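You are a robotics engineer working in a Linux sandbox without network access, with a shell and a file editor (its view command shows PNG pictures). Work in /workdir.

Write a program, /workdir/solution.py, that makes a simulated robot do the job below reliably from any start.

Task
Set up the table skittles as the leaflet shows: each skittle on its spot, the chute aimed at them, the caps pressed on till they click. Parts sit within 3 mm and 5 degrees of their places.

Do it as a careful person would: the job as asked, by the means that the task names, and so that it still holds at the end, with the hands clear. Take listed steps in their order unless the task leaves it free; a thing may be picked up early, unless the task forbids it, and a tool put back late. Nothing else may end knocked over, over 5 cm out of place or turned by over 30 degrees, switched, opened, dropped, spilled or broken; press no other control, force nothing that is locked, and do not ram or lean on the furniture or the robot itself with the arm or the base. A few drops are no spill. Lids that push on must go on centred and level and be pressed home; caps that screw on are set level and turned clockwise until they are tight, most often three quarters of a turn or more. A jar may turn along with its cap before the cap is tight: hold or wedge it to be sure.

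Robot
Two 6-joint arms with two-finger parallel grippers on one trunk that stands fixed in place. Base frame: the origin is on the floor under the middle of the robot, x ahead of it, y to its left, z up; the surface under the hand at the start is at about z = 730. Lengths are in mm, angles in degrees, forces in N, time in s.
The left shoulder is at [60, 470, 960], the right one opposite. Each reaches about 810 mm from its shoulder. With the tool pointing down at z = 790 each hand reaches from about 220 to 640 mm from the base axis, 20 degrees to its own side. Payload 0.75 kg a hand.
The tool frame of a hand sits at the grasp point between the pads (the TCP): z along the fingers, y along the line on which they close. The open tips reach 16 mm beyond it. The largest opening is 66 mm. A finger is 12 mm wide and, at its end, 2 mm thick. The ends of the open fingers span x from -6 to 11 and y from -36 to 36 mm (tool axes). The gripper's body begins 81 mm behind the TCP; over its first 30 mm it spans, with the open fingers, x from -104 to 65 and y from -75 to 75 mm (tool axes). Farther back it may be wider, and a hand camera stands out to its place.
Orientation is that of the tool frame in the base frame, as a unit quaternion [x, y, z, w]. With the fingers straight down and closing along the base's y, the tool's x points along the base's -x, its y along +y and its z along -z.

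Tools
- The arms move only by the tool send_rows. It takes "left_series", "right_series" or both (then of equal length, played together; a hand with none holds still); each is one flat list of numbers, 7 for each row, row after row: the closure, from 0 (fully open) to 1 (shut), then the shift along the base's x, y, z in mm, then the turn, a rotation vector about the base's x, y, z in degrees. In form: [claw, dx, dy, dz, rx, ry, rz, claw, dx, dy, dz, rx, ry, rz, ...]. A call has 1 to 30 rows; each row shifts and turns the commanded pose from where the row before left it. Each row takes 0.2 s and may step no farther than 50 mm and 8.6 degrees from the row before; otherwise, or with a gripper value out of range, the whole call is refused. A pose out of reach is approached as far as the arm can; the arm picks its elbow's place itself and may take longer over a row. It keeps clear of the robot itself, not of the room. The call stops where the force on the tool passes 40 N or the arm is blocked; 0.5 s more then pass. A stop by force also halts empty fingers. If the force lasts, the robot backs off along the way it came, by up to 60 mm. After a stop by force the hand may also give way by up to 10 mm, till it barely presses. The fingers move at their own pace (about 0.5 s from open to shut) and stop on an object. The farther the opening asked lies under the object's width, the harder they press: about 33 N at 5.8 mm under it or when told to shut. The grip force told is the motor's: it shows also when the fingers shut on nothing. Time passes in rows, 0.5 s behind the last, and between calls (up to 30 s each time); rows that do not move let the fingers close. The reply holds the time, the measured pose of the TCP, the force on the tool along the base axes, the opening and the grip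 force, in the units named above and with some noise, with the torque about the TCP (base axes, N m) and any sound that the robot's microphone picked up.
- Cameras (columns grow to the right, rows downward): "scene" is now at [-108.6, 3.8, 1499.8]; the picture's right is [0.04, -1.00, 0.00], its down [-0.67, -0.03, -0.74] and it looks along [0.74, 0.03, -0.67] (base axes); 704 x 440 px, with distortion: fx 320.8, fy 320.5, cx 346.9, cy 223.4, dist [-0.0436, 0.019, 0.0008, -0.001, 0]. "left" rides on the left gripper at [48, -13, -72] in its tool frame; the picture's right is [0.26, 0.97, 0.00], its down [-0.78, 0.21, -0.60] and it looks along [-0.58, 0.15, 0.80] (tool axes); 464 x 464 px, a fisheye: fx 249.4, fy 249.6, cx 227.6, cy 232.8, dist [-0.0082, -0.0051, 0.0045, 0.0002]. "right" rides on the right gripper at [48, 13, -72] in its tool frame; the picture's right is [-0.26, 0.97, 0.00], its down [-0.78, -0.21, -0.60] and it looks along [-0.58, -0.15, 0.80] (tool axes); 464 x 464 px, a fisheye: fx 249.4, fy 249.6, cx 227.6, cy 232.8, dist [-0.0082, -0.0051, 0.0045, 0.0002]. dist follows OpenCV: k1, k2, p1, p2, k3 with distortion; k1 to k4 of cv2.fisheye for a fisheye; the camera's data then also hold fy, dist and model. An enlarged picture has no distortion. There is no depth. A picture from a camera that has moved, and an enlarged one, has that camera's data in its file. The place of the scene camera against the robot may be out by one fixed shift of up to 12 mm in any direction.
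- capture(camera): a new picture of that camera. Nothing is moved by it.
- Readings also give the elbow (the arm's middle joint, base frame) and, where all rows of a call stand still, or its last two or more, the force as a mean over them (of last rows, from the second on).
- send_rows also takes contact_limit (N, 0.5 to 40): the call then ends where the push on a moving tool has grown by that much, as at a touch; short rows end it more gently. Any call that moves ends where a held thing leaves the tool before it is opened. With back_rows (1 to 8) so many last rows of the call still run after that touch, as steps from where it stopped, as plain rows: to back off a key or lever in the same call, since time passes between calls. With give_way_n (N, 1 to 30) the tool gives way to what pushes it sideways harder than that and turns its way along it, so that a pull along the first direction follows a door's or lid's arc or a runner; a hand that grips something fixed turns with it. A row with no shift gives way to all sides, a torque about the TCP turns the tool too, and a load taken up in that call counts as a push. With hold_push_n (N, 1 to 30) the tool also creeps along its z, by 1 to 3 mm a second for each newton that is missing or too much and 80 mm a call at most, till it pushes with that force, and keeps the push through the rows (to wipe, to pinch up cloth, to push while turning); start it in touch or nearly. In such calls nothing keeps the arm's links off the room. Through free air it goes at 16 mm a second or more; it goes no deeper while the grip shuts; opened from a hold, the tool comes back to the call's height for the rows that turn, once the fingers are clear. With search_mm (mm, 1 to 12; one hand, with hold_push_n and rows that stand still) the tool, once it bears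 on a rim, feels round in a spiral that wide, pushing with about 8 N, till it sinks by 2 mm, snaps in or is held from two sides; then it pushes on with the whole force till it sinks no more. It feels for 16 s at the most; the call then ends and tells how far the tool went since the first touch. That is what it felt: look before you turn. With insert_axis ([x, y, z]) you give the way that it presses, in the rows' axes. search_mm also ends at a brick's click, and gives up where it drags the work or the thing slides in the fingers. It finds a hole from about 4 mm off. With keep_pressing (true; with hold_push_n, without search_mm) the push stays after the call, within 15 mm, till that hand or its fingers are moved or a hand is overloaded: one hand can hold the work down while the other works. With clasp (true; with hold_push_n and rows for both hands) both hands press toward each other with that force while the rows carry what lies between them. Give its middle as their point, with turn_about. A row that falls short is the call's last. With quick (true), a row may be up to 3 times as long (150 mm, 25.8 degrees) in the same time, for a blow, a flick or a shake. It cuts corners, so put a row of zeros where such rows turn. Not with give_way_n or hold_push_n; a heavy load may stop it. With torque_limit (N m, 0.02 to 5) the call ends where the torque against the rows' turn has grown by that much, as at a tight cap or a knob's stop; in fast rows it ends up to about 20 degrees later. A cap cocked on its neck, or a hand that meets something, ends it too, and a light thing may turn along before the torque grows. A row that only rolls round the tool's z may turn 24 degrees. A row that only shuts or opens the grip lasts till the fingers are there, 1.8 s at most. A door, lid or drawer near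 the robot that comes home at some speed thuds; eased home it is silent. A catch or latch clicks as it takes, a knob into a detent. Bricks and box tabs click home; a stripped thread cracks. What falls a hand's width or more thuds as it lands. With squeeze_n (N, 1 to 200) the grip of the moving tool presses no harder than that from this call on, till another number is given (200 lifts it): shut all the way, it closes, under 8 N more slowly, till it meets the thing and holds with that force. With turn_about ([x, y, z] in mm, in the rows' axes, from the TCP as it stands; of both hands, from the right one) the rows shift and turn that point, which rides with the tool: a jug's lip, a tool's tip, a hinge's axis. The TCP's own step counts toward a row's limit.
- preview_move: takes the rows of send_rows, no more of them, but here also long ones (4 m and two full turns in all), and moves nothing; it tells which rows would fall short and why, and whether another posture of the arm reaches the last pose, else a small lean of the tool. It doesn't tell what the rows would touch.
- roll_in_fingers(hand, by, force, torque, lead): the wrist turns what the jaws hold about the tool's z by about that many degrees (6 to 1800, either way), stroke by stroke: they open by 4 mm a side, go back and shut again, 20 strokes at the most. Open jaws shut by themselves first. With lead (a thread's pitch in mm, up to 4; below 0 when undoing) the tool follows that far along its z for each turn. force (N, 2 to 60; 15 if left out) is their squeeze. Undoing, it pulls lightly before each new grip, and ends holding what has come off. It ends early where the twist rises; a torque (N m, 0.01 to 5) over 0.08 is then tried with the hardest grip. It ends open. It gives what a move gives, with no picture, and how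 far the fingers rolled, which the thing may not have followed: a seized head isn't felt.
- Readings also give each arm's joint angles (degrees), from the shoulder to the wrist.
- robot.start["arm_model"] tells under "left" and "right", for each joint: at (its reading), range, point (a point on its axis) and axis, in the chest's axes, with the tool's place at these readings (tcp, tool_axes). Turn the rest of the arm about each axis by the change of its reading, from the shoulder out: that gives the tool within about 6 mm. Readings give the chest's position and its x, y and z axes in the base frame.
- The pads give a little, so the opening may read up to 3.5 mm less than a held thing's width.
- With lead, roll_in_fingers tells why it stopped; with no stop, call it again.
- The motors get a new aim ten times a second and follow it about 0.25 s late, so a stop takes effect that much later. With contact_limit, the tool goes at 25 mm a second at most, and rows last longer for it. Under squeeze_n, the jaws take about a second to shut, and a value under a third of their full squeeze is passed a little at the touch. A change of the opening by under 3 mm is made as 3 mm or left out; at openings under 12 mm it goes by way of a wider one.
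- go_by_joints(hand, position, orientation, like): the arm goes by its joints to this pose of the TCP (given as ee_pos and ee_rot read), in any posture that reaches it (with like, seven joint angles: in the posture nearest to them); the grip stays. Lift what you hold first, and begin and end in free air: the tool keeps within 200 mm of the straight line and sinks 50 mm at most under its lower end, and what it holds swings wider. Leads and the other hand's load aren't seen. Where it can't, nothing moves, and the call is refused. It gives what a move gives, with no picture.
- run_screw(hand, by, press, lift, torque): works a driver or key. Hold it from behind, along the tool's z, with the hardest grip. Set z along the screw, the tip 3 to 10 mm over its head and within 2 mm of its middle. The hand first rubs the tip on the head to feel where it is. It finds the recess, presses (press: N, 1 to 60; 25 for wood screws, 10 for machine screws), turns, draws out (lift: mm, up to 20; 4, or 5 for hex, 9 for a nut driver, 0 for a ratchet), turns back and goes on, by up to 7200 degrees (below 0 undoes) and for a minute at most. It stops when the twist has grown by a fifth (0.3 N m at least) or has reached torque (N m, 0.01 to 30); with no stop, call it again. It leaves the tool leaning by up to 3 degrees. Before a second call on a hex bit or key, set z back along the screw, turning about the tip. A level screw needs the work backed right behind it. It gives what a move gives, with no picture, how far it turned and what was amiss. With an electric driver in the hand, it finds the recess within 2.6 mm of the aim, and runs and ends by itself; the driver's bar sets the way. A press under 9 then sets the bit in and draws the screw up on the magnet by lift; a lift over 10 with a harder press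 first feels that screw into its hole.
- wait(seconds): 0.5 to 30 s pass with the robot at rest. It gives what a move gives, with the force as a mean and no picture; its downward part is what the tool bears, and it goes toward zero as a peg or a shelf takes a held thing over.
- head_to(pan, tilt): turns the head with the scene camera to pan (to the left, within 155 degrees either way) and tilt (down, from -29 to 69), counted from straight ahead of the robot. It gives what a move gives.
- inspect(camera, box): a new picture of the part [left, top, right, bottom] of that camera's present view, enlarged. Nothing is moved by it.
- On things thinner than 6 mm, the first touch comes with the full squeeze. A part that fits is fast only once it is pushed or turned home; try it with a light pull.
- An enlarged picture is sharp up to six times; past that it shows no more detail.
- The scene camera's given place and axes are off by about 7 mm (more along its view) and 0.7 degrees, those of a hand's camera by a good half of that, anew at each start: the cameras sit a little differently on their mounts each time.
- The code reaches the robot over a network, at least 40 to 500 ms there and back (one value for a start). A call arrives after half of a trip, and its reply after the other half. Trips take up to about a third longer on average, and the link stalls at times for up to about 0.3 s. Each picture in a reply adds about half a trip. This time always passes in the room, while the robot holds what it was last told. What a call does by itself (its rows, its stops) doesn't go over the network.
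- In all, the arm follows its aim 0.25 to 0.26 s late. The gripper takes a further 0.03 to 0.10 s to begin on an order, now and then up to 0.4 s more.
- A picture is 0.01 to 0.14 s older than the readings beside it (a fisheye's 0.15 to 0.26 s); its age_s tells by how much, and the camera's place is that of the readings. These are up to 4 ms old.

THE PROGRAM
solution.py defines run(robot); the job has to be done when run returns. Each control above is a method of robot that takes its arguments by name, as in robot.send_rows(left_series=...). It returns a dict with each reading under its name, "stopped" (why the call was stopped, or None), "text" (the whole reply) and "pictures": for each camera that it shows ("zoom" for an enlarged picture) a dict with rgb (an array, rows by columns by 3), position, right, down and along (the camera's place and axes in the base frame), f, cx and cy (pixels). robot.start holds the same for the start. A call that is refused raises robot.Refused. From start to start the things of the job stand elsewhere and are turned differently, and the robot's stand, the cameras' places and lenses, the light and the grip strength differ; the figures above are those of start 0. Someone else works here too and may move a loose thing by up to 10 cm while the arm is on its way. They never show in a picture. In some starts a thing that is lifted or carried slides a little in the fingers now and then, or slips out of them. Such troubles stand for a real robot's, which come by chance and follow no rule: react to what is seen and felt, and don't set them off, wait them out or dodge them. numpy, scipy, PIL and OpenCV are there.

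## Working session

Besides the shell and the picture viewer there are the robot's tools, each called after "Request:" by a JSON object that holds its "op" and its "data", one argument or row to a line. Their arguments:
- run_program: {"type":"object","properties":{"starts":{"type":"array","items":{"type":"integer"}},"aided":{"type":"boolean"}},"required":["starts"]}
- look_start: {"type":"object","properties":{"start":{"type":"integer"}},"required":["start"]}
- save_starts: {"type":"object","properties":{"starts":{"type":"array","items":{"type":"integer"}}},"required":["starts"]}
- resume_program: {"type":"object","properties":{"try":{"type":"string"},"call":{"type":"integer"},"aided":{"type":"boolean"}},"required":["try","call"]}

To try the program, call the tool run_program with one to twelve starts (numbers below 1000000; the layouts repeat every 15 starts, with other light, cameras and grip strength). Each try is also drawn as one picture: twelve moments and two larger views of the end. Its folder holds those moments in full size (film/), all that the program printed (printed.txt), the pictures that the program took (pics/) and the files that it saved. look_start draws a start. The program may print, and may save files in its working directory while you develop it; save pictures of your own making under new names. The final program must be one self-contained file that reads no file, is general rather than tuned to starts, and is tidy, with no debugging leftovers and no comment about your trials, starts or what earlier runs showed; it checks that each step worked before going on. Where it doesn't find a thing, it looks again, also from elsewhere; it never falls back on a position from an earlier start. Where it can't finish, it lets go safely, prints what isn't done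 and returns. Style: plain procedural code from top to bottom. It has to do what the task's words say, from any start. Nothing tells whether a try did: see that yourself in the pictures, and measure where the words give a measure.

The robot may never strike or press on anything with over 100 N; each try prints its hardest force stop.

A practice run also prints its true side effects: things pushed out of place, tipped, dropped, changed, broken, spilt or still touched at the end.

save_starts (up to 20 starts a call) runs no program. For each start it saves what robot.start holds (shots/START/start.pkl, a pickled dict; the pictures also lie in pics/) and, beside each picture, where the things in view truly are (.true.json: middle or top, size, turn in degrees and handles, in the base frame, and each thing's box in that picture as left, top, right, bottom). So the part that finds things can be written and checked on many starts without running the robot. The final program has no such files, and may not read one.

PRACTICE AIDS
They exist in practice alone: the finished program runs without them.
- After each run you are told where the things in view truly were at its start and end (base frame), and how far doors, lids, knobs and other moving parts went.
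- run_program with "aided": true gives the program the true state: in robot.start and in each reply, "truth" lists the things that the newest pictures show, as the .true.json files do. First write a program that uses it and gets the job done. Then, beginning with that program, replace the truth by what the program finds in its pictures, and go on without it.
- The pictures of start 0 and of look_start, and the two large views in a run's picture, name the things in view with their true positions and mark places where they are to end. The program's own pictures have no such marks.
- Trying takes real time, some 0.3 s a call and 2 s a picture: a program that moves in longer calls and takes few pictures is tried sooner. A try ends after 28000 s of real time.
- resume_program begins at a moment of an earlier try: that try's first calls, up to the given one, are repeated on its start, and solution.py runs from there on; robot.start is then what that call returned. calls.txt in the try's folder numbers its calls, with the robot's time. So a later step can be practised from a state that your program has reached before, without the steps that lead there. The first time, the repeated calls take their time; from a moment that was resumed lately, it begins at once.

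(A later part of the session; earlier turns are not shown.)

```bash
cd /workdir && cat src/p7_survey.py src/p8_skills.py src/p9_main.py
```

```text
# ---------------------------------------------------------------- surveying and calibrating

def scene_view(robot, world):
    view = mosaic(*[view_of(robot.inspect(camera='scene', box=box)['pictures']['zoom']) for box in world['boxes']])
    return {**view, 'T': world['level'] @ view['T']}


def levelled(board):
    return frame((*board[:2, 3], DECK), rot(2, heading(board)))


def new_world(robot):
    """Turns the head to the table and finds the board, whose top then serves as the level."""
    for tilt in (48, 44, 52):
        robot.head_to(pan=0, tilt=tilt)
        view = view_of(robot.capture(camera='scene')['pictures']['scene'])
        uv = pixels(view, put(inv(view['T']), [(200, 540, TABLE), (200, -600, TABLE), (840, 0, TABLE + 70)]))
        (left, bottom), (right, _), (_, top) = np.clip(uv, 0, np.array(view['rgb'].shape[1::-1]) - 1).astype(int).tolist()
        middle = (left + right) // 2
        world = {'boxes': ([left, top, middle + 4, bottom], [middle - 4, top, right, bottom]),
                 'level': np.eye(4), 'parts': [], 'refuted': [], 'variety': 0.0}
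        found = search_board(scene_view(robot, world))
        if found and found['share'] > 0.6:
            return {**world, 'board': levelled(found['T']), 'level': levelled(found['T']) @ inv(found['T'])}
    raise Trouble('the board was not found')


def settled(world, kind, T):
    """The resting pose that is nearest to a fitted one."""
    about = KINDS[kind]
    middle = put(T, about['shape']['middle'])
    alike = T @ about['turns']
    nearness = alike[:, 2, :3] @ np.array(about['rests'])[:, 2, :3].T
    turn, way = np.unravel_index(nearness.argmax(), nearness.shape)
    T, rest = alike[turn], about['rests'][way]
    axis = 0 if abs(rest[2, 0]) < 0.5 else 2
    yaw = np.arctan2(T[1, axis], T[0, axis]) - np.arctan2(rest[1, axis], rest[0, axis])
    return frame((*middle[:2], DECK if over_board(world, middle) else TABLE), rot(2, yaw)) @ rest


def astray(kind, A, B):
    """How far a part's marks at the pose A lie to the side of those at B, and how far above."""
    gaps = put(A, KINDS[kind]['marks']) - put(B, KINDS[kind]['marks'])
    return norm(gaps[:, :2]).max(), gaps[:, 2].max()


def survey(robot, world):
    """Follows the board and the known parts in the scene camera, and seeks the others."""
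    view = scene_view(robot, world)
    found = fit(view, BOARD, world['board'], STANDING, bodies(world)[1:], 8)
    if found['share'] < 0.62:
        found = max(found, search_board(view) or found, key=lambda choice: choice['share'])
    board = levelled(found['T'])
    for part in world['parts']:
        if over_board(world, middle_of(part)):
            part['T'] = board @ inv(world['board']) @ part['T']
    world['board'], kept = board, []
    for part in world['parts']:
        found = fit(view, KINDS[part['kind']]['shape'], part['T'], STANDING, bodies(world, part), 5)
        stays = part['slot'] and found['share'] > 0.4 and astray(part['kind'], found['T'], part['T'])[0] < 3
        if stays or found['sight'] < 0.3 or part['hidden'] or part['fast']:
            kept.append(part)
        elif found['share'] > 0.65:
            part.update(T=settled(world, part['kind'], found['T']), slot=None)
            kept.append(part)
    world['parts'] = kept
    search_missing(view, world)
    world['clutter'], world['top'] = clutter(view, world)


def viewpoints(arm, world, space, aim, scatter):
    """Tool poses well clear of all things, from which the hand's camera looks at about this point."""
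    rng, count = np.random.default_rng(0), 3000
    azimuth, tilt, roll = rng.uniform((-np.pi, 0, -np.pi), (np.pi, 0.75, np.pi), (count, 3)).T
    R = rot(2, azimuth) @ rot(1, tilt) @ DOWN @ rot(2, roll)
    back = arm['mount'][:3, 3] + np.outer(rng.uniform(220, 420, count), arm['mount'][:3, 2])
    poses = frame(aim + rng.uniform(-1, 1, (count, 1)) * scatter - (R @ back[..., None])[..., 0], R)
    q, p = joints_for(arm, poses), poses[:, :3, 3]
    poses = poses[reachable(arm, q) & (q[:, 2] > 45 * DEG) & (q[:, 4] > 25 * DEG) & (abs(q[:, 5]) < 160 * DEG)
                  & (p[:, 2] > TABLE + 155) & (p[:, 2] < TABLE + 240) & (p[:, 0] > 240) & (abs(p[:, 1]) < 400)]
    skin = put(poses, hand_points(66)[::3])
    return poses[(skin[..., 2] - 40 > widened(space[3], 36)[cell_of(skin)]).all(1)]


def sight_board(view, world, fingers, wide):
    """The board as a hand's camera sees it. A wide search turns the camera about till the diamond fits."""
    guess, sigmas = world['board'], (10, 10, 10, 3, 3, 3)
    if wide:
        swings = np.arange(-15, 15, 0.6) * DEG
        turns = Rotation.from_rotvec(lattice(swings, swings, np.arange(-9, 10, 3) * DEG)).as_matrix()
        poses = view['T'] @ frame(R=turns) @ inv(view['T']) @ guess @ frame(SPOTS[0])
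        guess = best_board(view, [poses[sweep(view, DIAMOND, poses, 3).argmax()]], sigmas, [0])['T']
    others = [(shape, guess @ inv(world['board']) @ T) for shape, T in bodies(world)[1:]]
    return fit(view, BOARD, guess, sigmas, [*others, fingers], 12, view['T'][:3, 3])


def fit_arm(arm, sightings, board):
    """Sets the errors of the arm's foot, joints and tool so that all sightings show the board in one place."""
    sigmas = np.r_[15, 15, 4, np.array([0.7, 0.7, 1.5, 4, 4, 4, 4, 4, 4]) * DEG, 1.5, 1.5, 1.5, np.full(3, 0.7 * DEG)]
    centre = frame(board[:3, 3])

    def errors(x):
        arm.update(base=centre @ twist((x * sigmas)[:6]) @ inv(centre), offsets=(x * sigmas)[6:12], tool=twist((x * sigmas)[12:]))
        return np.concatenate([x] + [weight @ untwist(inv(tool_pose(arm, q) @ arm['mount'] @ seen) @ board)
                                     for q, seen, weight in sightings])

    errors(least_squares(errors, np.zeros(18), loss='soft_l1', f_scale=2.5).x)


def calibrate(robot, arm, world):
    """Looks at the board from poses that differ in all joints, to learn where the hand truly is."""
    space, sightings, visited = space_of(world), [], [arm['q']]
    while len(sightings) < 10 and len(visited) < 18:
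        wide = len(sightings) < 3
        aim, scatter = put(world['board'], SPOTS[0] * wide), world['board'][:3, 0] * 170 * (not wide)
        poses = viewpoints(arm, world, space, aim, scatter)
        gaps = norm((joints_for(arm, poses)[:, None] - visited) * [2, 2, 1.5, 1, 1, 0.5]).min(1)
        travel(robot, arm, poses[gaps.argmax() if sightings else norm(poses[:, :3, 3] - aim).argmin()], space)
        view, fingers = look(robot, arm)
        visited.append(arm['q'])
        found = sight_board(view, world, fingers, wide)
        if found['share'] > 0.55 and found['count'] > 70:
            seen = inv(view['T']) @ found['T']
            doubt = np.linalg.inv(found['info']) + spread((0.6, 0.6, 0.6, 0.15, 0.15, 0.15), inv(seen))
            sightings.append((arm['q'], seen, np.linalg.cholesky(np.linalg.inv(doubt)).T))
            fit_arm(arm, sightings, world['board'])
    park(robot, arm, space)
    if len(sightings) < 6:
        raise Trouble(f"the {arm['hand']} hand's camera does not find the board")


def park(robot, arm, space):
    """Takes the arm out of the scene camera's way."""
    q = backward(arm['hand'], PARKING[arm['hand']])
    if abs(arm['goal'] - q).max() > 6 * DEG:
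        glide(robot, arm, [*route(arm, tool_pose(arm, q), space)[0], q])
        anchor(robot, arm)


def look_around(robot, arms, world, kind):
    """Seeks the parts that the scene camera misses with the hands' cameras."""
    for hand, arm in arms.items():
        space = space_of(world)
        for aim in lattice([330, 500, 670], SIDE[hand] * np.array([60, 250, 440]), [TABLE]):
            poses = viewpoints(arm, world, space, aim, np.zeros(3))
            if len(poses) and missing(world, kind):
                travel(robot, arm, poses[(poses @ arm['mount'])[:, 2, 2].argmin()], space)
                view, fingers = look(robot, arm)
                known = len(world['parts'])
                search_missing(view, world, [fingers])
                for part in world['parts'][known:]:
                    part['hidden'] = True
        park(robot, arm, space_of(world))


# ---------------------------------------------------------------- picking and placing

PINCH = frame((PAD, 0, 8))
SPIRAL = [0.75 * s * np.array([np.cos(4 * s), np.sin(4 * s), 0]) for s in np.sqrt(np.arange(26))]


def clearance(kind, T, tool):
    """How far the tool must rise for its finger tips to be above a part at T."""
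    about = KINDS[kind]
    return put(T, np.vstack(about['shape']['corners']))[:, 2].max() - put(tool, about['hand'])[:, 2].min() + 3


def see_load(view, fingers, arm):
    """Measures how the held part sits in the fingers: as it was gripped, unless the picture tells of a slide."""
    load, tool = arm['load'], fingers[1]
    shape, to_camera = KINDS[load['kind']]['shape'], inv(view['T']) @ tool

    def follow(held, doubt):
        prior = spread(doubt * np.array([1, 0.5, 1, 1.2, 1.2, 0.8]), inv(held) @ PINCH)
        found = track(view, shape, to_camera @ held, prior, [(fingers[0], to_camera)], 5)
        change = untwist(inv(to_camera @ held) @ found['T'])
        return {**found, 'T': inv(to_camera) @ found['T'], 'surprise': change @ np.linalg.solve(prior, change)}

    found = follow(load['gripped'], load['doubt'])
    slid = load['doubt'] > 1 or found['surprise'] > 12
    if found['surprise'] > 12:
        found = follow(found['T'], 3)
    if found['share'] < 0.85:
        slides = lattice(np.arange(-15, 16, 1.5), [0], np.arange(-6, 16, 1.5))
        guesses, hidden = [], silhouettes(view, [fingers])
        for angle in np.arange(-39, 40, 3) * DEG:
            poses = PINCH @ frame(slides, rot(1, angle)) @ inv(PINCH) @ load['gripped']
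            scores = sweep(view, shape, tool @ poses, 1, hidden)
            guesses.append((scores.max(), poses[scores.argmax()]))
        other = follow(max(guesses, key=lambda guess: guess[0])[1], 3)
        if other['share'] > found['share'] + 0.12:
            found, slid = other, True
    if arm['opening'] < 6 or found['share'] < 0.4:
        raise Trouble(f"the {load['kind']} is not in the fingers as it should be")
    load.update(held=found['T'], doubt=1, gripped=found['T'] if slid else load['gripped'])


def load_pose(arm):
    return tool_pose(arm, arm['q']) @ arm['load']['held']


def home_in(robot, arm, world, part, start, space):
    """Brings the open fingers to just over a part, steering by the hand's camera.

    Gives the part's pose as this hand sees it, and how high above the tool pose for it the hand is.
    """
    kind, about = part['kind'], KINDS[part['kind']]
    T, grip = part['T'], inv(part['T']) @ start
    clear = clearance(kind, T, start) + 3
    arm['claw'] = 1 - about['opening'] / 66
    travel(robot, arm, shifted(start, (clear + 22) * UP), space)
    for reach in (11, 5):
        view, fingers = look(robot, arm)
        found = fit(view, about['shape'], T, (5, 5, 0.7, 0.3, 0.3, 3), [*bodies(world, part), fingers], reach)
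        if found['share'] < 0.65:
            forget(world, part)
            world['refuted'].append((kind, middle_of(part)))
            raise Trouble(f'the {kind} is not where it was seen')
        T = found['T']
        if reach == 11:
            lower(robot, arm, shifted(T @ grip, clear * UP), 22)
    for _ in range(4):
        if norm((tool_pose(arm, arm['q']) - T @ grip)[:2, 3]) < 3:
            break
        lower(robot, arm, shifted(T @ grip, clear * UP), 10)
    return T, clear


def pick(robot, world, part, leg, space):
    """Grips a part and lifts it."""
    arm, kind, about = leg['arm'], part['kind'], KINDS[part['kind']]
    T, clear = home_in(robot, arm, world, part, leg['start'], space)
    tool = T @ inv(part['T']) @ leg['start']
    for attempt in range(5):
        lower(robot, arm, tool, 10 if attempt else clear, learn=0.4)
        if norm((tool_pose(arm, arm['q']) - tool)[:3, 3] * [1, 1, 0.8]) < 1.8 + 0.3 * attempt:
            break
    part['hidden'] = False
    set_fingers(robot, arm, 0)
    if not about['width'] - 9 < arm['opening'] < about['width'] + 6:
        raise Trouble(f'the grip missed the {kind}')
    miss = untwist(inv(tool_pose(arm, arm['q']) @ PINCH) @ tool @ PINCH) * [1, 0, 1, 0, 1, 0]
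    held = PINCH @ twist(miss) @ inv(PINCH) @ inv(leg['hold'])
    arm['load'] = {'kind': kind, 'held': held, 'gripped': held, 'doubt': 3 if abs(tool[2, 1]) > 0.2 else 1}
    rise(robot, arm, 20)
    see_load(*look(robot, arm), arm)


def holding(arm, to, height):
    """The tool pose at which the held part is this high above the pose `to`."""
    return shifted(to, height * UP) @ inv(arm['load']['held'])


def load_astray(arm, to):
    return astray(arm['load']['kind'], load_pose(arm), to)


def below_load(arm, to):
    """The pose `to`, shifted sideways to lie right under the held part."""
    return shifted(to, (load_pose(arm) - to)[:3, 3] * [1, 1, 0])


def touch_down(robot, arm, to, drop, tolerance):
    """Lowers the held part till it stands at `to`; lifts it again where it came down too far to the side."""
    for attempt in range(8):
        depth = -0.5
        lower(robot, arm, holding(arm, to, -depth), 13 if attempt else drop, learn=0.4)
        side, above = load_astray(arm, to)
        while above > 1.2 and depth < 6 and side < 2 * tolerance:
            depth += min(above, 2.5)
            lower(robot, arm, holding(arm, to, -depth), 0, learn=0)
            side, above = load_astray(arm, to)
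        if side < tolerance + 0.12 * attempt and above < 2 + 0.3 * attempt:
            return
    raise Trouble(f"the {arm['load']['kind']} does not come down")


def see_place(robot, arm, world, part, to):
    """Looks at the held part and at the board; gives the pose `to` on the board as this hand must aim at it."""
    view, fingers = look(robot, arm)
    see_load(view, fingers, arm)
    others = [*bodies(world, part)[1:], fingers, (KINDS[part['kind']]['shape'], load_pose(arm))]
    found = fit(view, BOARD, world['board'], (4, 4, 1.5, 0.5, 0.5, 1), others, 8, to[:3, 3])
    if found['share'] < 0.45 and found['sight'] > 0.03:
        raise Trouble('the board is not where it was seen')
    return found['T'] @ inv(world['board']) @ to


def thread(robot, arm, world, part, to, aim, entry):
    """Lowers the held part on its pins. Where it sinks no more, it feels round in a spiral under a light push."""
    lower(robot, arm, holding(arm, aim, entry + 7), 10, learn=0.4)
    lower(robot, arm, holding(arm, aim, entry - 4), 11, learn=0)
    lowest, stalled = entry - 0.5, 0
    while stalled < len(SPIRAL):
        above = load_astray(arm, aim)[1]
        if above < lowest - 2.5 and part['kind'] != 'cap':
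            aim = shifted(aim, (see_place(robot, arm, world, part, to) - aim)[2, 3] * UP)
            above = load_astray(arm, aim)[1]
        sank = above < lowest - 2.5
        if sank:
            aim, lowest, stalled = below_load(arm, aim), above, 0
        if above < min(2.5 + 1.5 * stalled, entry - 5, 7):
            return aim
        if sank:
            lower(robot, arm, holding(arm, aim, max(above - 16, 0)), min(above, 16), learn=0)
        else:
            offset = SPIRAL[stalled] * (0.4 if lowest < entry - 7 else 1)
            bear(robot, arm, holding(arm, shifted(aim, offset), min(above, entry) - 1), -5 * UP)
            stalled += 1
    raise Trouble(f"the {part['kind']} does not go on")


def press(robot, arm, to):
    """Pushes a cap straight down, harder step by step, till it snaps or the push is as hard as is safe."""
    idle, push = arm['force'], np.zeros(3)
    for force in np.arange(6, 47, 4):
        felt = arm['force'] - idle
        if arm['snapped'] or arm['force'][2] > 32:
            break
        push = np.r_[push[:2] + 0.3 * felt[:2], -force]
        bear(robot, arm, holding(arm, to, load_astray(arm, to)[1] - 1.5), push)
    bear(robot, arm, holding(arm, to, load_astray(arm, to)[1]), np.zeros(3))


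def press_home(robot, arm, world, part, space):
    """Presses a cap that sits on its pin with the tips of the shut fingers."""
    holds = KINDS['cap']['grips']
    costs, poses = options(arm, 'cap', part['T'], holds, space)
    start = poses[(costs + 3 * poses[:, 2, 2] + world['variety'] * np.random.random(len(holds))).argmin()]
    T = home_in(robot, arm, world, part, start, space)[0]
    tip = (PAD + np.clip(-20 * start[2, 0], -4, 4), 0, 16)
    tool = frame(put(T, KINDS['cap']['shape']['high'] * UP), start[:3, :3]) @ inv(frame(tip))
    arm.update(claw=1.0, snapped=False, load={'kind': 'cap', 'held': inv(tool) @ T})
    try:
        lower(robot, arm, holding(arm, T, 8), 10)
        touch_down(robot, arm, T, 8, 1.5)
        press(robot, arm, below_load(arm, T))
    finally:
        arm['load'], part['fast'] = None, arm['snapped']
    rise(robot, arm, 25)


def release(robot, arm, to):
    kind = arm['load']['kind']
    set_fingers(robot, arm, KINDS[kind]['opening'])
    arm['load'] = None
    rise(robot, arm, clearance(kind, to, tool_pose(arm, arm['goal'])) + 10)


def set_down(robot, arm, part, to, space):
    """Sets the held part down on bare ground."""
    travel(robot, arm, holding(arm, to, 25), space)
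    see_load(*look(robot, arm), arm)
    touch_down(robot, arm, to, 25, 5)
    part['T'] = below_load(arm, to)
    release(robot, arm, to)


def put_in(robot, arm, world, part, to, slot, space):
    """Sets the held part in its slot, lets go and checks how it sits."""
    kind, entry = part['kind'], slot['entry']
    travel(robot, arm, holding(arm, to, entry + 30), space)
    aim = see_place(robot, arm, world, part, to)
    lower(robot, arm, holding(arm, aim, entry + 10), 20)
    aim, arm['snapped'] = see_place(robot, arm, world, part, to), False
    try:
        if entry:
            aim = thread(robot, arm, world, part, to, aim, entry)
        else:
            touch_down(robot, arm, aim, 10, 1.1)
        if kind == 'cap':
            press(robot, arm, aim)
    except Trouble:
        if not (kind == 'cap' and arm['snapped']):
            raise
    part.update(T=to, fast=kind == 'cap' and arm['snapped'])
    release(robot, arm, aim)
    view, fingers = look(robot, arm)
    shape, shift = KINDS[kind]['shape'], aim @ inv(to)
    others = [(other, shift @ T) for other, T in bodies(world, part)] + [fingers]
    board = fit(view, BOARD, others[0][1], (3, 3, 1.5, 0.5, 0.5, 1), [*others[1:], (shape, aim)], 5, aim[:3, 3])['T']
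    found = fit(view, shape, board @ inv(world['board']) @ to, (3, 3, 0.2, 0.2, 0.2, 2), [(BOARD, board), *others[1:]], 5)
    part['T'] = world['board'] @ inv(board) @ found['T']
    if not part['fast'] and (found['share'] < 0.5 or astray(kind, part['T'], to)[0] > (2.6 if entry else 2.0)):
        raise Trouble(f'the {kind} does not sit in its place')
    part['slot'] = slot


def move(robot, arms, world, part, leg, target, slot):
    """Brings a part to its slot, in several legs if need be, or out of the way if there is no target."""
    space = space_of(world, part)
    for _ in range(4):
        arm = leg['arm']
        pick(robot, world, part, leg, space)
        if leg['arrives']:
            return put_in(robot, arm, world, part, leg['to'], slot, space)
        set_down(robot, arm, part, leg['to'], space)
        leg = None if target is None else plan(arms, world, part, target, space)[1]
        if not leg:
            return
        if leg['arm'] is not arm:
            park(robot, arm, space_of(world))


def recover(robot, arm, world, part):
    """Sets a part that the hand still holds down on bare ground; opens the hand in any case."""
    if arm['load']:
        kind, space = part['kind'], space_of(world, part)
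        try:
            rise(robot, arm, 50)
            see_load(*look(robot, arm), arm)
            hold = inv(arm['load']['held'])[None]
            ends = [options(arm, kind, T, hold, space) for T in stations(world, kind, KINDS[kind]['rests'], space)]
            cost, pose = min(ends, key=lambda end: end[0][0], default=([np.inf], None))
            if np.isfinite(cost[0]):
                set_down(robot, arm, part, pose[0] @ arm['load']['held'], space)
        except Trouble as trouble:
            print(trouble)
    if arm['claw'] == 1:
        set_fingers(robot, arm, max(arm['opening'] + 16, 32))
        arm['load'] = None


# ---------------------------------------------------------------- the job

def occupant(world, slot):
    return next((part for part in world['parts'] if part['slot'] is slot), None)


def open_slots(world):
    """The slots not yet done, in the leaflet's order: the near rail before the far one, else the far slots first."""
    def order(slot):
        place = (world['board'] @ slot['T'])[:3, 3]
        return slot['step'], place[0] if slot['kind'] == 'rail' else -min(norm(place - shoulder(hand)) for hand in SIDE)

    def done(slot):
        return occupant(world, slot) and (slot['kind'] != 'cap' or occupant(world, slot)['fast'])

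    return sorted((slot for slot in SLOTS if not done(slot)), key=order)


def work_on(robot, arms, world, slot):
    """One try at a slot. Whatever goes wrong, the hands end empty."""
    part = occupant(world, slot)
    try:
        if part:
            nearest = min(arms, key=lambda hand: norm(middle_of(part) - shoulder(hand)))
            return press_home(robot, arms[nearest], world, part, space_of(world, part))
        if not any(other['kind'] == slot['kind'] and not other['slot'] for other in world['parts']):
            look_around(robot, arms, world, slot['kind'])
        part, leg, target = choose(arms, world, slot)
        if not leg:
            world['refuted'].clear()
            raise Trouble(f"no {slot['kind']} is within reach")
        move(robot, arms, world, part, leg, target, slot)
    except (Trouble, robot.Refused) as trouble:
        print(trouble)
        for arm in arms.values():
            recover(robot, arm, world, part)


def run(robot):
    arms = {hand: new_arm(robot.start, hand) for hand in SIDE}
    for arm in arms.values():
        anchor(robot, arm)
    world = new_world(robot)
    survey(robot, world)
    for arm in arms.values():
        calibrate(robot, arm, world)
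    tries = []
    while True:
        survey(robot, world)
        slots = open_slots(world)
        railless = any(slot['kind'] == 'rail' for slot in slots)
        slots = [slot for slot in slots if tries.count(id(slot)) < TRIES and not (railless and slot['kind'] == 'cap')]
        if not slots:
            break
        world['variety'] = 0.7 * tries.count(id(slots[0]))
        tries.append(id(slots[0]))
        work_on(robot, arms, world, slots[0])
        for arm in arms.values():
            park(robot, arm, space_of(world))
    print('not done:', [slot['kind'] for slot in open_slots(world)])


TRIES = 3
```

```bash
cd /workdir && awk '$1>=195' runs/016_start0/log.txt | sed -E 's/ +/ /g' | cut -c1-170 | head -230
```

```text
 197 456 SURVEY [531.1 -53.7] -90.1 missing [] fallen [] filled 3
 197 456 POKE
 199 469 lower 26 miss [-0.6 -0.5 -5.2] rot 0.6 F [0.9 1.4 2.2]
 200 469 fit cap share 0.97 sight 1.00 n 42 [ 0. -0.6 0.1] [-0. 0. 0.]
 201 471 lower 22 miss [-1.3 0.1 -1.2] rot 0.2 F [0.4 0.6 0.9]
 202 471 fit cap share 0.99 sight 1.00 n 42 [-0.2 -0. -0. ] [ 0. 0. -0.]
 203 473 lower 10 miss [-1.4 -0.8 -2.6] rot 0.3 F [-2.4 -0.7 0.2]
 204 474 lower 8 miss [-1. -0.1 1.6] rot 0.2 F [-5.7 -3.4 3.5]
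 205 475 lower 0 miss [0.4 0.3 3.6] rot 0.3 F [-3.6 -0.1 4.2]
 206 476 lower 0 miss [0.9 0.6 5.7] rot 0.4 F [-2.9 -1.2 5.6]
 207 477 lower 0 miss [1.9 0.8 7.6] rot 0.6 F [-1.5 -0.7 5.2]
 208 478 lower 0 miss [2.3 1.1 9.6] rot 0.9 F [-2.2 -1.3 7.4]
 209 480 lower 13 miss [0.6 0.1 1.4] rot 0.5 F [1.5 0. 2.8]
 210 481 lower 0 miss [0.8 0.2 3.3] rot 0.4 F [-1.3 -0.9 5.6]
 211 482 lower 0 miss [1.1 0.2 5.1] rot 0.5 F [-5.3 -4.1 5.8]
 212 483 lower 0 miss [2.1 0.3 7.2] rot 0.7 F [-2.3 -0.6 6.5]
 213 484 lower 0 miss [2.2 0.4 9.2] rot 0.7 F [-4.9 -3.6 7.5]
 214 486 lower 13 miss [-0.6 -0.9 1.5] rot 0.2 F [-5.3 -3.4 6.7]
 215 487 lower 0 miss [ 0.8 -0.4 3.5] rot 0.3 F [-4.1 -2.2 5.9]
 216 488 lower 0 miss [ 1. -0.3 5.2] rot 0.5 F [-5.6 -3.9 7.6]
 217 489 lower 0 miss [1.6 0.5 7. ] rot 0.7 F [-5.6 -3.8 8.3]
 218 490 lower 0 miss [2.4 1.2 8.8] rot 0.8 F [-8.6 -5.9 9.9]
 219 492 lower 13 miss [1.7 0.7 1.3] rot 0.6 F [1.2 0.2 9.2]
 220 492 lower 0 miss [1.7 0.7 3.2] rot 0.6 F [-0.1 0. 10.5]
 221 493 lower 0 miss [1.7 0.7 5.1] rot 0.6 F [ 1.4 0.5 10.5]
 222 494 lower 0 miss [1.7 0.8 7. ] rot 0.6 F [ 0.6 -0.9 11.5]
 223 495 lower 0 miss [2.1 1.1 9. ] rot 0.9 F [-2.3 -1. 9.5]
 224 497 lower 13 miss [ 0.6 -0.1 1.6] rot 0.3 F [-5. -3.5 3.3]
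 225 498 lower 0 miss [ 0.8 -0.1 3.6] rot 0.3 F [-2.9 -2.8 5.5]
 226 499 lower 0 miss [1.6 0.2 5.8] rot 0.6 F [-0.8 -1.7 5.9]
 227 500 lower 0 miss [2.1 0.6 7.9] rot 0.9 F [-0.9 -1.3 7.7]
 228 501 lower 0 miss [2.2 0.5 9.6] rot 0.9 F [-4.2 -4.3 9.6]
 229 503 lower 13 miss [0.9 0.2 1.3] rot 0.3 F [1.9 0. 6.4]
 230 504 lower 0 miss [1.2 0.3 3. ] rot 0.4 F [-1.6 -1.1 7. ]
 231 505 lower 0 miss [1.3 0.4 4.8] rot 0.4 F [-6.1 -3.8 7. ]
 232 506 lower 0 miss [1.4 0.4 6.5] rot 0.4 F [-6. -4.3 8.3]
 233 507 lower 0 miss [2.1 1. 8.2] rot 0.7 F [-2. -0.3 8. ]
 234 508 lower 13 miss [ 0.9 -0.3 1.5] rot 0.2 F [-4.2 -3.6 5.1]
 235 509 lower 0 miss [ 1.5 -0.2 3.5] rot 0.4 F [-0.6 -1. 7.7]
 236 510 lower 0 miss [1.8 0.1 5.3] rot 0.6 F [-1.7 -1.1 13. ]
 237 511 lower 0 miss [2. 0.2 7. ] rot 0.8 F [-0.8 -1.6 14.7]
 238 512 lower 0 miss [2.3 0.4 8.6] rot 0.9 F [-2. -2.1 12.1]
 239 514 lower 13 miss [ 0. -0.7 1.5] rot 0.1 F [-1.9 -1.3 4.7]
 240 515 lower 0 miss [ 0.8 -0.1 3.6] rot 0.4 F [-0.2 -0.2 5.6]
 241 516 lower 0 miss [1. 0. 5.5] rot 0.4 F [-4.4 -3.8 7.2]
 242 517 lower 0 miss [1.8 0.5 7.3] rot 0.9 F [-0.1 -0.3 10.1]
 243 518 lower 0 miss [1.9 0.6 9.1] rot 1.0 F [-1.7 -1. 11.6]
 243 518 PRINT the cap does not come down
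 244 519 TEXT ['heard: snap'] None
 244 519 fingers 32 32.1 F [0.9 0.8 1.7]
 249 533 SURVEY [531.2 -53.7] -90.1 missing [] fallen [] filled 3
 249 533 POKE
 251 546 lower 26 miss [-0.6 -0.7 -4.9] rot 0.4 F [1.1 0.7 1.5]
 252 546 fit cap share 0.91 sight 1.00 n 38 [ 0.2 -0.5 0.1] [-0. 0. 0.]
 253 548 lower 22 miss [-2. -0.4 -1.4] rot 0.4 F [-0.1 -0.4 1.7]
 254 548 fit cap share 0.98 sight 1.00 n 41 [0. 0.2 0.1] [ 0. 0. -0.]
 255 549 lower 10 miss [-1.9 -0. -2.5] rot 0.5 F [-2.7 -0.2 1.3]
 256 551 lower 8 miss [0.4 0.8 1.8] rot 0.3 F [-0.7 -0.1 3.1]
 257 552 lower 0 miss [1.4 1.6 4.1] rot 0.5 F [-6.7 -4. 5.1]
 258 553 lower 0 miss [1.4 1.5 6.4] rot 0.5 F [-4.4 -2.3 6.3]
 259 554 lower 0 miss [1.5 1.6 8.6] rot 0.5 F [-5.5 -4.3 8.8]
 260 556 lower 13 miss [1. 0.2 1.8] rot 0.2 F [1.1 0.1 5.6]
 261 557 lower 0 miss [1.5 0.3 3.8] rot 0.4 F [ 0.1 0.3 12.2]
 262 558 lower 0 miss [1.9 0.8 5.7] rot 0.6 F [-0.2 -0.1 10.4]
 263 558 lower 0 miss [2.4 1.1 7.6] rot 0.9 F [-0.9 -0.7 12.4]
 264 560 lower 13 miss [1.1 0.9 1.8] rot 0.1 F [-0.4 0.2 6.1]
 265 561 lower 0 miss [1.6 1.1 3.8] rot 0.5 F [ 1.2 -0.4 13.2]
 266 562 lower 0 miss [1.7 1.2 5.8] rot 0.5 F [-3.2 -2. 11.8]
 267 563 lower 0 miss [2.2 1.5 7.7] rot 0.7 F [-0.3 -0.3 14. ]
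 268 565 lower 13 miss [-1.1 -1.4 1.9] rot 0.2 F [-3.1 -2.5 5. ]
 269 566 lower 0 miss [-0.3 -0.8 4.2] rot 0.1 F [-7.8 -5.3 9.2]
 270 567 lower 0 miss [ 0.4 -0.5 6.5] rot 0.3 F [-8.4 -5.7 10.4]
 271 568 lower 0 miss [1.5 0.4 8.6] rot 0.8 F [-6.1 -4.3 9.7]
 272 570 lower 13 miss [-0.2 -0.5 1.6] rot 0.2 F [-1.5 -1.6 6.6]
 273 570 lower 0 miss [ 0.2 -0.3 3.8] rot 0.3 F [-5.6 -3.5 6.3]
 274 572 lower 0 miss [0.8 0.4 6. ] rot 0.4 F [-4.3 -3. 8.3]
 275 572 lower 0 miss [1.2 0.7 8.1] rot 0.5 F [-8.4 -4.9 9.7]
 276 573 bear [ 0. 0. -6.] miss [0.3 0. 1.5] at [0.4 0.2 2.2] F [-8.2 -6.4 12.5]
 277 574 bear [ 0.1 -0.4 -10. ] miss [0.3 0. 1.4] at [0.3 0.1 2.1] F [-3. -2.2 15.4]
 278 575 bear [ 1.7 0.4 -14. ] miss [0.5 0. 1.5] at [0.3 0.1 2.1] F [-9.8 -6.1 17. ]
 279 576 bear [ 1.3 0. -18. ] miss [ 0.5 -0.1 1.3] at [ 0.4 -0. 1.9] F [-5.8 -4.7 24.9]
 280 577 bear [ 2. 0.1 -22. ] miss [ 0.6 -0.1 1.4] at [0.5 0.1 1.8] F [-5.2 -3. 29.1]
 281 578 bear [ 3. 0.6 -26. ] miss [ 0.7 -0.1 1.5] at [0.6 0.1 1.8] F [-4.3 -3.7 33.9]
 282 579 bear [0. 0. 0.] miss [0.9 0.4 0.2] at [1. 0.5 2.1] F [-8.5 -6.5 5.2]
 288 594 SURVEY [531.3 -53.6] -90.1 missing [] fallen [] filled 3
 288 594 PICK cap right [ 387.2 -375.8 739.2] hold [ 5.2 0. 19.9] tilt 8 tip 0 q [ 13. 29. 116. 2. 45. 8.] -> [ 615.1 -254.2 778. ] True
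 289 600 lower 74 miss [ 0.6 -0.1 0. ] rot 0.2 F [1. 0.5 1.1]
 290 600 fit cap share 0.81 sight 1.00 n 36 [ 0.3 -0.5 -0. ] [-0. 0. -0.]
 291 602 lower 22 miss [ 0.2 0.3 -0.2] rot 0.2 F [0.5 0.5 1.6]
 292 602 fit cap share 0.76 sight 1.00 n 33 [-0. -0.2 -0. ] [-0. -0. 0.]
 293 604 lower 21 miss [-2.7 -0.7 -1.1] rot 0.7 F [-1.8 -0.6 1.7]
 294 605 lower 10 miss [-1. -0.1 -0.3] rot 0.4 F [-0.6 -0.6 0.8]
 295 606 fingers 0 14.7 F [ 0.7 -1.2 4.4]
 297 608 fit cap share 0.54 sight 0.74 n 17 [ 0.1 -0.2 0.2] [ 0.2 -0.2 -0. ]
 297 608 fit cap share 0.78 sight 0.70 n 23 [-1.4 -0.3 0.6] [-0.7 0.6 -0.1]
 297 608 in hand [-6.7 -0.2 9.3] [ 0.7 -20.4 0. ] open 14.7
 297 608 PUT q [ 16. 42. 80. 23. 36. 131.]
 299 619 lower 32 miss [-1.1 -0.8 -3.3] rot 0.8 F [-0.1 -1.1 1.9]
 300 619 fit cap share 0.88 sight 0.81 n 30 [-0.8 -0.2 -0.1] [0.2 0.7 0.1]
 300 619 in hand [-7.4 -0.6 9. ] [ 1.3 -20.8 0.1] open 14.7
 300 619 fit board share 0.62 sight 0.40 n 136 [-0. -0.9 0.6] [-0.3 0.3 0.1]
 301 622 lower 20 miss [ 0.6 0.3 -0.2] rot 0.1 F [0.8 0.6 0.9]
 302 622 fit cap share 0.83 sight 0.86 n 30 [-0.8 -0.2 -0.1] [0.1 0.7 0.1]
 302 622 fit cap share 0.90 sight 0.76 n 29 [-0.4 0.6 3.3] [0.1 2.5 0.5]
 302 622 in hand [-7.3 -0.6 9. ] [ 1.3 -20.8 0.1] open 14.7
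 302 622 fit board share 0.64 sight 0.33 n 116 [ 0.2 -0.3 2.3] [0.1 0.2 0. ]
 303 623 lower 10 miss [ 0.2 1.6 -0.3] rot 0.4 F [ 0.4 -0.2 1.9]
 304 625 lower 11 miss [-0.5 0.6 0.5] rot 0.3 F [ 0.4 -0.4 0.8]
 305 626 lower 7 miss [-0.3 -1.2 0.5] rot 0.4 F [1. 0.6 1.3]
 306 627 bear [ 0. 0. -6.] miss [-0.8 -0.3 -1.4] at [-0.7 -0.2 -2.3] F [ 2. -0.7 9.6]
 307 628 bear [ 0.3 -0.4 -10. ] miss [-0.7 0. 1.3] at [-0.5 0.1 -2.5] F [ 0.6 -0.5 12.4]
 308 629 bear [ 0.2 -0.7 -14. ] miss [-0.6 0. 1.3] at [-0.4 0.3 -2.6] F [-0.9 0.2 14.3]
 309 630 bear [ -0.4 -0.8 -18. ] miss [-0.4 0.5 1.7] at [-0.2 0.7 -2.4] F [ 0.9 0. 16.8]
 310 631 bear [ -0.4 -1. -22. ] miss [-0.6 0.4 1.1] at [-0.5 0.6 -2.7] F [ 1.1 1.7 18. ]
 311 632 bear [ -0.4 -0.7 -26. ] miss [-1.5 0.2 -1.1] at [-1.4 0.5 -5.2] F [ 3.8 2.7 18.2]
 312 633 bear [ 0.5 -0.1 -30. ] miss [-1.7 0.8 -0.2] at [-1.6 1.1 -6.9] F [ 5. 3.4 22.4]
 313 634 bear [ 1.6 0.8 -34. ] miss [-1.5 0.5 0.7] at [-1.4 0.8 -7.7] F [ 3. 2.5 24. ]
 314 635 bear [ 2.2 1.4 -38. ] miss [-3.3 -0.7 -5.5] at [ -3.4 -0.6 -14.7] F [ 5.2 2.7 22.6]
 315 636 bear [ 3.5 2. -42. ] miss [-3. -0.7 1.2] at [ -3.1 -0.6 -15. ] F [-4.1 -3.6 35.9]
 316 637 bear [0. 0. 0.] miss [-2.9 -0.2 -0.2] at [ -3. -0.1 -15.2] F [-5.6 -0.6 8.4]
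 316 637 release [ 3. -15.2] F [-5.6 -0.6 8.4]
 317 638 fingers 32 31.5 F [-3.5 -0.8 2.9]
 319 640 fit board share 0.70 sight 0.35 n 132 [ 0.5 0.1 -1. ] [-0.3 -0.1 0. ]
 319 640 fit cap share 0.64 sight 0.91 n 25 [ 2.2 4.1 -0. ] [ 0. 0. -0.]
 319 640 PRINT the cap does not sit in its place
 324 652 SURVEY [531.3 -53.6] -90.1 missing [] fallen [] filled 3
 324 652 PICK cap right [444.2 -48.9 757.3] hold [ 5.2 0. 19.9] tilt 8 tip -0 q [ 44. 52. 64. 8. 62. 112.] -> [ 615. -254.2 778. ] True
 326 664 lower 55 miss [-0.3 -1.5 -2.4] rot 0.5 F [1.1 0.1 1. ]
 327 664 fit cap share 0.50 sight 1.00 n 22 [ 0.2 2.5 -0. ] [ 0. 0. -0.]
 327 664 PRINT the cap is not where it was seen
 332 676 SURVEY [531.2 -53.6] -90.1 missing [] fallen [] filled 3
 332 676 PICK cap right [ 368.6 -438. 739.2] hold [ 5.2 0. 19.9] tilt 8 tip 0 q [ 3. 26. 122. -0. 41. -0.] -> [ 615. -254.2 778. ] True
 333 681 lower 74 miss [-0. -1.1 -0.2] rot 0.2 F [ 0.7 -1.4 1.6]
 334 681 fit cap share 0.80 sight 1.00 n 34 [ 0.4 -1. -0. ] [-0. -0. -0.]
 335 683 lower 22 miss [ 0.2 -0.2 0.9] rot 0.1 F [ 0. -0.1 1.5]
 336 683 fit cap share 0.71 sight 1.00 n 31 [ 0.4 0. -0.1] [-0. -0. 0.]
 337 685 lower 21 miss [-0.5 -0.1 -0.6] rot 0.1 F [-0.8 0.9 0.7]
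 338 687 fingers 0 15.0 F [-0.9 -0.4 2.1]
 340 688 fit cap share 0.46 sight 0.77 n 15 [-0.1 -0.2 0.2] [ 0.2 -0.1 -0. ]
 340 688 fit cap share 0.66 sight 0.81 n 23 [-0.8 -2.4 -0.9] [-1.9 2.1 -0.3]
 340 688 in hand [-7. -2.3 12.1] [ 1.9 -18.9 0.2] open 15.0
 340 688 PUT q [ 16. 42. 79. 19. 37. 134.]
 342 700 lower 32 miss [-0.6 0.5 -3. ] rot 0.6 F [0.3 0.6 1.9]
 343 700 fit cap share 0.68 sight 0.86 n 26 [-0.4 0. -0.3] [-0.1 0.5 0.1]
 343 700 fit cap share 0.76 sight 0.76 n 29 [0.3 0.8 1.6] [-0.6 1. 0.1]
 343 700 in hand [-7.3 -2.6 12.2] [ 2.2 -19.3 0.2] open 15.0
 343 700 fit board share 0.62 sight 0.39 n 134 [ 0. -0.9 0.6] [-0.3 0.3 0.1]
 344 702 lower 20 miss [-1.1 1.1 -0.4] rot 0.3 F [1.5 0.6 1.9]
 345 702 fit cap share 0.65 sight 0.86 n 25 [-0.4 0. -0.2] [-0.1 0.5 0.1]
 345 702 fit cap share 0.83 sight 0.88 n 31 [-0.4 0.3 -2. ] [2.1 0.6 0.6]
 345 702 in hand [-5.8 -2.8 20.2] [ 3.9 -14.8 0.3] open 15.0
 345 702 fit board share 0.64 sight 0.33 n 114 [ 0.1 -1. 1.6] [0. 0.2 0.1]
 346 705 lower 10 miss [ 0.1 -0. -0.7] rot 0.1 F [ 1.8 -0.3 1.6]
 347 706 lower 11 miss [-0.1 -0.1 -0. ] rot 0.1 F [0.9 0.1 0.7]
 348 708 lower 6 miss [ 0.5 0.1 -0.6] rot 0.1 F [ 2. -0.2 1.7]
 349 708 bear [ 0. 0. -6.] miss [-4. -1.3 -9.9] at [ -4.8 -1.5 -12.2] F [-1.3 -1.4 1.5]
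 350 710 bear [ -1. -0.4 -10. ] miss [-2.7 -0.6 -6.4] at [ -3. -0.6 -20.1] F [2.5 1.6 8.8]
 351 710 bear [ -0.8 0.2 -14. ] miss [-1.5 0.1 -1. ] at [ -1.7 0.3 -22.7] F [ 1.2 0.8 14.2]
 352 711 bear [ -1.1 0.5 -18. ] miss [-1.2 0. 0.6] at [ -1.3 0.1 -23.6] F [ 0.6 0.1 18.1]
 353 712 bear [ -1.5 0.6 -22. ] miss [-1.1 0.1 1.2] at [ -1.2 0.2 -23.9] F [-0.3 -0.6 20.9]
 354 713 bear [ -2.2 0.5 -26. ] miss [-1.1 0.1 1.5] at [ -1.2 0.2 -23.9] F [ 0.3 -0.3 24.7]
 355 714 bear [ -2.7 0.4 -30. ] miss [-1. 0.1 1.3] at [ -1. 0.3 -24. ] F [ 2. -2.6 28.1]
 356 715 bear [ -2.7 -0.3 -34. ] miss [-0.8 -0. 1.3] at [ -0.7 0.2 -24.2] F [ 0.9 0.2 34.3]
 357 716 bear [0. 0. 0.] miss [-0.8 0.3 0.2] at [ -0.8 0.4 -24. ] F [-5.9 -1.8 9.8]
 357 716 release [ 0.9 -24. ] F [-5.9 -1.8 9.8]
 358 717 fingers 32 31.8 F [-3.7 -0.8 2.2]
 360 719 fit board share 0.75 sight 0.31 n 127 [-0.3 -0.2 -0.5] [-0.3 -0.1 0. ]
 360 719 fit cap share 0.98 sight 1.00 n 42 [-0.9 -0.2 0. ] [-0. 0. -0.]
 360 719 PLACED cap [ 0.2 -0.9 0. ] yaw -0.0
 365 731 SURVEY [531.3 -53.6] -90.1 missing [] fallen [] filled 4
 365 731 PICK cap right [ 268.5 -250.9 739.2] hold [ 6.8 0. 18.9] tilt 17 tip 0 q [ 37. 28. 122. 14. 47. 22.] -> [447.2 -74. 778. ] True
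 366 737 lower 74 miss [ 1.3 -0.4 1. ] rot 0.3 F [0.6 1. 2.2]
 367 737 fit cap share 0.95 sight 1.00 n 41 [ 0.1 -0.5 0. ] [-0. -0. 0.]
 368 739 lower 22 miss [-0.7 -0. -0.3] rot 0.3 F [0.5 0.4 2.1]
 369 739 fit cap share 0.83 sight 1.00 n 36 [-0. -0.1 0.1] [-0. -0. 0.]
 370 741 lower 21 miss [-2. -1.1 -1. ] rot 0.8 F [-2.4 -1.5 1. ]
 371 743 lower 10 miss [ 0.6 0.7 -0.4] rot 0.4 F [-1.2 -1.1 1.5]
 372 744 fingers 0 15.0 F [-1.4 -0.8 5.5]
 374 746 fit cap share 0.77 sight 0.80 n 27 [ 0.4 -0.2 0.5] [ 0.1 -0. 0. ]
 374 746 fit cap share 0.97 sight 0.93 n 39 [-0.4 -0.5 0.7] [-2. -3.2 0.2]
 374 746 in hand [ 0.5 -0.4 -0.6] [ 2. -9.2 0.3] open 15.0
 374 746 PUT q [ 37. 39. 88. 31. 41. 101.]
 376 755 lower 32 miss [-0.5 -0.3 -1.8] rot 0.5 F [ 0.5 -0.5 1.6]
 377 755 fit cap share 0.96 sight 0.95 n 39 [ 0. -0.1 0. ] [-0.3 0.1 0. ]
 377 755 in hand [ 0.5 -0.3 -0.7] [ 2.1 -9.5 0.3] open 15.0
 377 755 fit board share 0.98 sight 0.19 n 103 [-0.6 -0.4 0.4] [-0.3 -0.1 0.1]
 378 757 lower 20 miss [-0.5 1. -1.4] rot 0.1 F [0.9 1.3 1.1]
 379 757 fit cap share 0.99 sight 0.93 n 39 [ 0.1 -0. 0.1] [-0.2 0.1 0. ]
 379 757 in hand [ 0.5 -0.3 -0.7] [ 2.1 -9.4 0.3] open 15.0
 379 757 fit board share 0.97 sight 0.18 n 95 [-0.7 -0.3 0.4] [-0.3 -0.1 0.1]
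 380 759 lower 10 miss [-1. 0.1 -0.7] rot 0.3 F [ 1. -0.4 1.1]
 381 760 lower 11 miss [-0.1 0.7 4.5] rot 0.5 F [-1.4 -1.9 8.8]
 382 761 bear [-0. -0. -5.] miss [-0.1 0.7 1.4] at [ 0. 0.9 10.4] F [ 0.4 0. 10.8]
 383 762 bear [-0. -0. -5.] miss [0.4 1.3 1.4] at [-0. 0.9 10.4] F [ 0.3 0. 10.9]
 384 763 bear [-0. -0. -5.] miss [-0.9 1.3 1.4] at [-0. 0.9 10.4] F [-1.5 -0.3 10.6]
 385 764 bear [-0. -0. -5.] miss [-1. -0.2 1.4] at [ 0.1 0.8 10.4] F [-2.4 -1.7 9.8]
 386 765 bear [-0. -0. -5.] miss [ 0.3 -0.9 1.4] at [ 0.1 0.7 10.4] F [-2.2 -1.2 10.5]
 387 766 bear [-0. -0. -5.] miss [ 1.5 -0.3 1.4] at [ 0.1 0.6 10.4] F [ 2.8 0.1 11.9]
 388 767 bear [-0. -0. -5.] miss [1.6 1.2 1.4] at [ 0. 0.6 10.4] F [ 2.6 0.5 10.9]
 389 768 bear [-0. -0. -5.] miss [0.7 2.2 1.4] at [ 0. 0.5 10.4] F [ 2.4 1.3 12.6]
 390 769 bear [-0. -0. -5.] miss [-0.7 2.4 1.2] at [ 0. 0.6 10.3] F [ 0.3 0.7 12.7]
 391 770 bear [-0. -0. -5.] miss [-2. 1.5 1.4] at [-0. 0.4 10.4] F [-2. -1. 9.3]
 392 771 bear [-0. -0. -5.] miss [-2.3 0.1 1.3] at [ 0.1 0.4 10.4] F [-4.2 -3.1 10.4]
 393 772 bear [-0. -0. -5.] miss [-1.7 -1.3 1.2] at [ 0.2 0.4 10.3] F [-5.2 -3.6 11.7]
 394 773 bear [-0. -0. -5.] miss [-0.4 -2.2 1.3] at [ 0.3 0.4 10.4] F [-2.8 -3.9 10.1]
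 395 774 bear [-0. -0. -5.] miss [ 1.1 -2.2 1.2] at [ 0.3 0.5 10.3] F [-0.3 -1.5 10. ]
 396 775 bear [-0. -0. -5.] miss [ 2.5 -1.3 1.1] at [ 0.5 0.7 10.2] F [ 1.3 -1.1 11.3]
 397 776 bear [-0. -0. -5.] miss [3.2 0. 1. ] at [ 0.4 0.8 10.1] F [ 4.1 1.9 12. ]
 398 777 bear [-0. -0. -5.] miss [2.9 1.4 1. ] at [ 0.1 0.7 10. ] F [ 5.3 2.4 11.7]
 399 778 bear [-0. -0. -5.] miss [1.7 2.5 1. ] at [-0.3 0.5 10.1] F [ 3.2 3.2 11.2]
 400 779 bear [-0. -0. -5.] miss [0.4 3.2 1. ] at [-0.4 0.3 10.1] F [ 1.8 1.9 10.5]
 401 780 bear [-0. -0. -5.] miss [-1.2 3.1 1. ] at [-0.6 0. 10. ] F [0.7 2.5 7.7]
 402 780 bear [-0. -0. -5.] miss [-2.9 2.1 0.7] at [-0.9 -0.5 9.8] F [-0.2 0.4 8.4]
 403 781 bear [-0. -0. -5.] miss [-4. 0.9 0.9] at [-1. -0.7 9.8] F [-2.8 -0.3 8.1]
 404 782 bear [-0. -0. -5.] miss [-4.3 -0.5 0.8] at [-0.8 -0.7 9.7] F [-5.9 -4.5 9.3]
 405 783 bear [-0. -0. -5.] miss [-3.5 -1.8 0.9] at [-0.1 -0.6 9.6] F [-5.3 -4.5 10.5]
 406 784 bear [-0. -0. -5.] miss [-2.6 -2.9 0.9] at [ 0.1 -0.3 9.5] F [-3.8 -2.4 11.3]
 407 785 bear [-0. -0. -5.] miss [-1.2 -3.6 1. ] at [ 0.3 -0.1 9.5] F [-3.5 -4. 11.6]
 407 785 PRINT the cap does not go on
 409 787 fit cap share 0.99 sight 0.93 n 39 [0.1 0.5 0.6] [0.1 0. 0. ]
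 409 787 in hand [ 1.2 -0.2 -0.9] [ 2. -9. 0.3] open 15.0
 410 789 fingers 32 31.8 F [ 0.7 0.1 -2.3]
 415 799 SURVEY [531.3 -53.6] -90.1 missing [] fallen [] filled 4
 415 799 PICK cap right [444.2 -15.5 757.2] hold [ 6.8 0. 18.9] tilt 17 tip 0 q [ 44. 52. 66. 16. 53. 122.] -> [447.3 -74. 778. ] True
 417 811 lower 55 miss [ 0.5 -1.1 -2.8] rot 0.3 F [-0.5 0.3 1.6]
 418 811 fit cap share 0.68 sight 1.00 n 30 [ 1.7 -0. -0. ] [ 0. 0. -0.]
 419 813 lower 22 miss [-0.5 -0.2 -1.5] rot 0.3 F [0.6 0.6 0.8]
 420 813 fit cap share 0.60 sight 1.00 n 26 [ 0.1 -0.1 -0.1] [ 0. 0. -0.]
 420 813 PRINT the cap is not where it was seen
 425 825 SURVEY [531.3 -53.6] -90.1 missing [] fallen [] filled 4
```

```bash
cd /workdir && ls runs/016_start0
```

```text
calls.txt
film
film.png
log.txt
pics
printed.txt
solution.py
state.pkl
```

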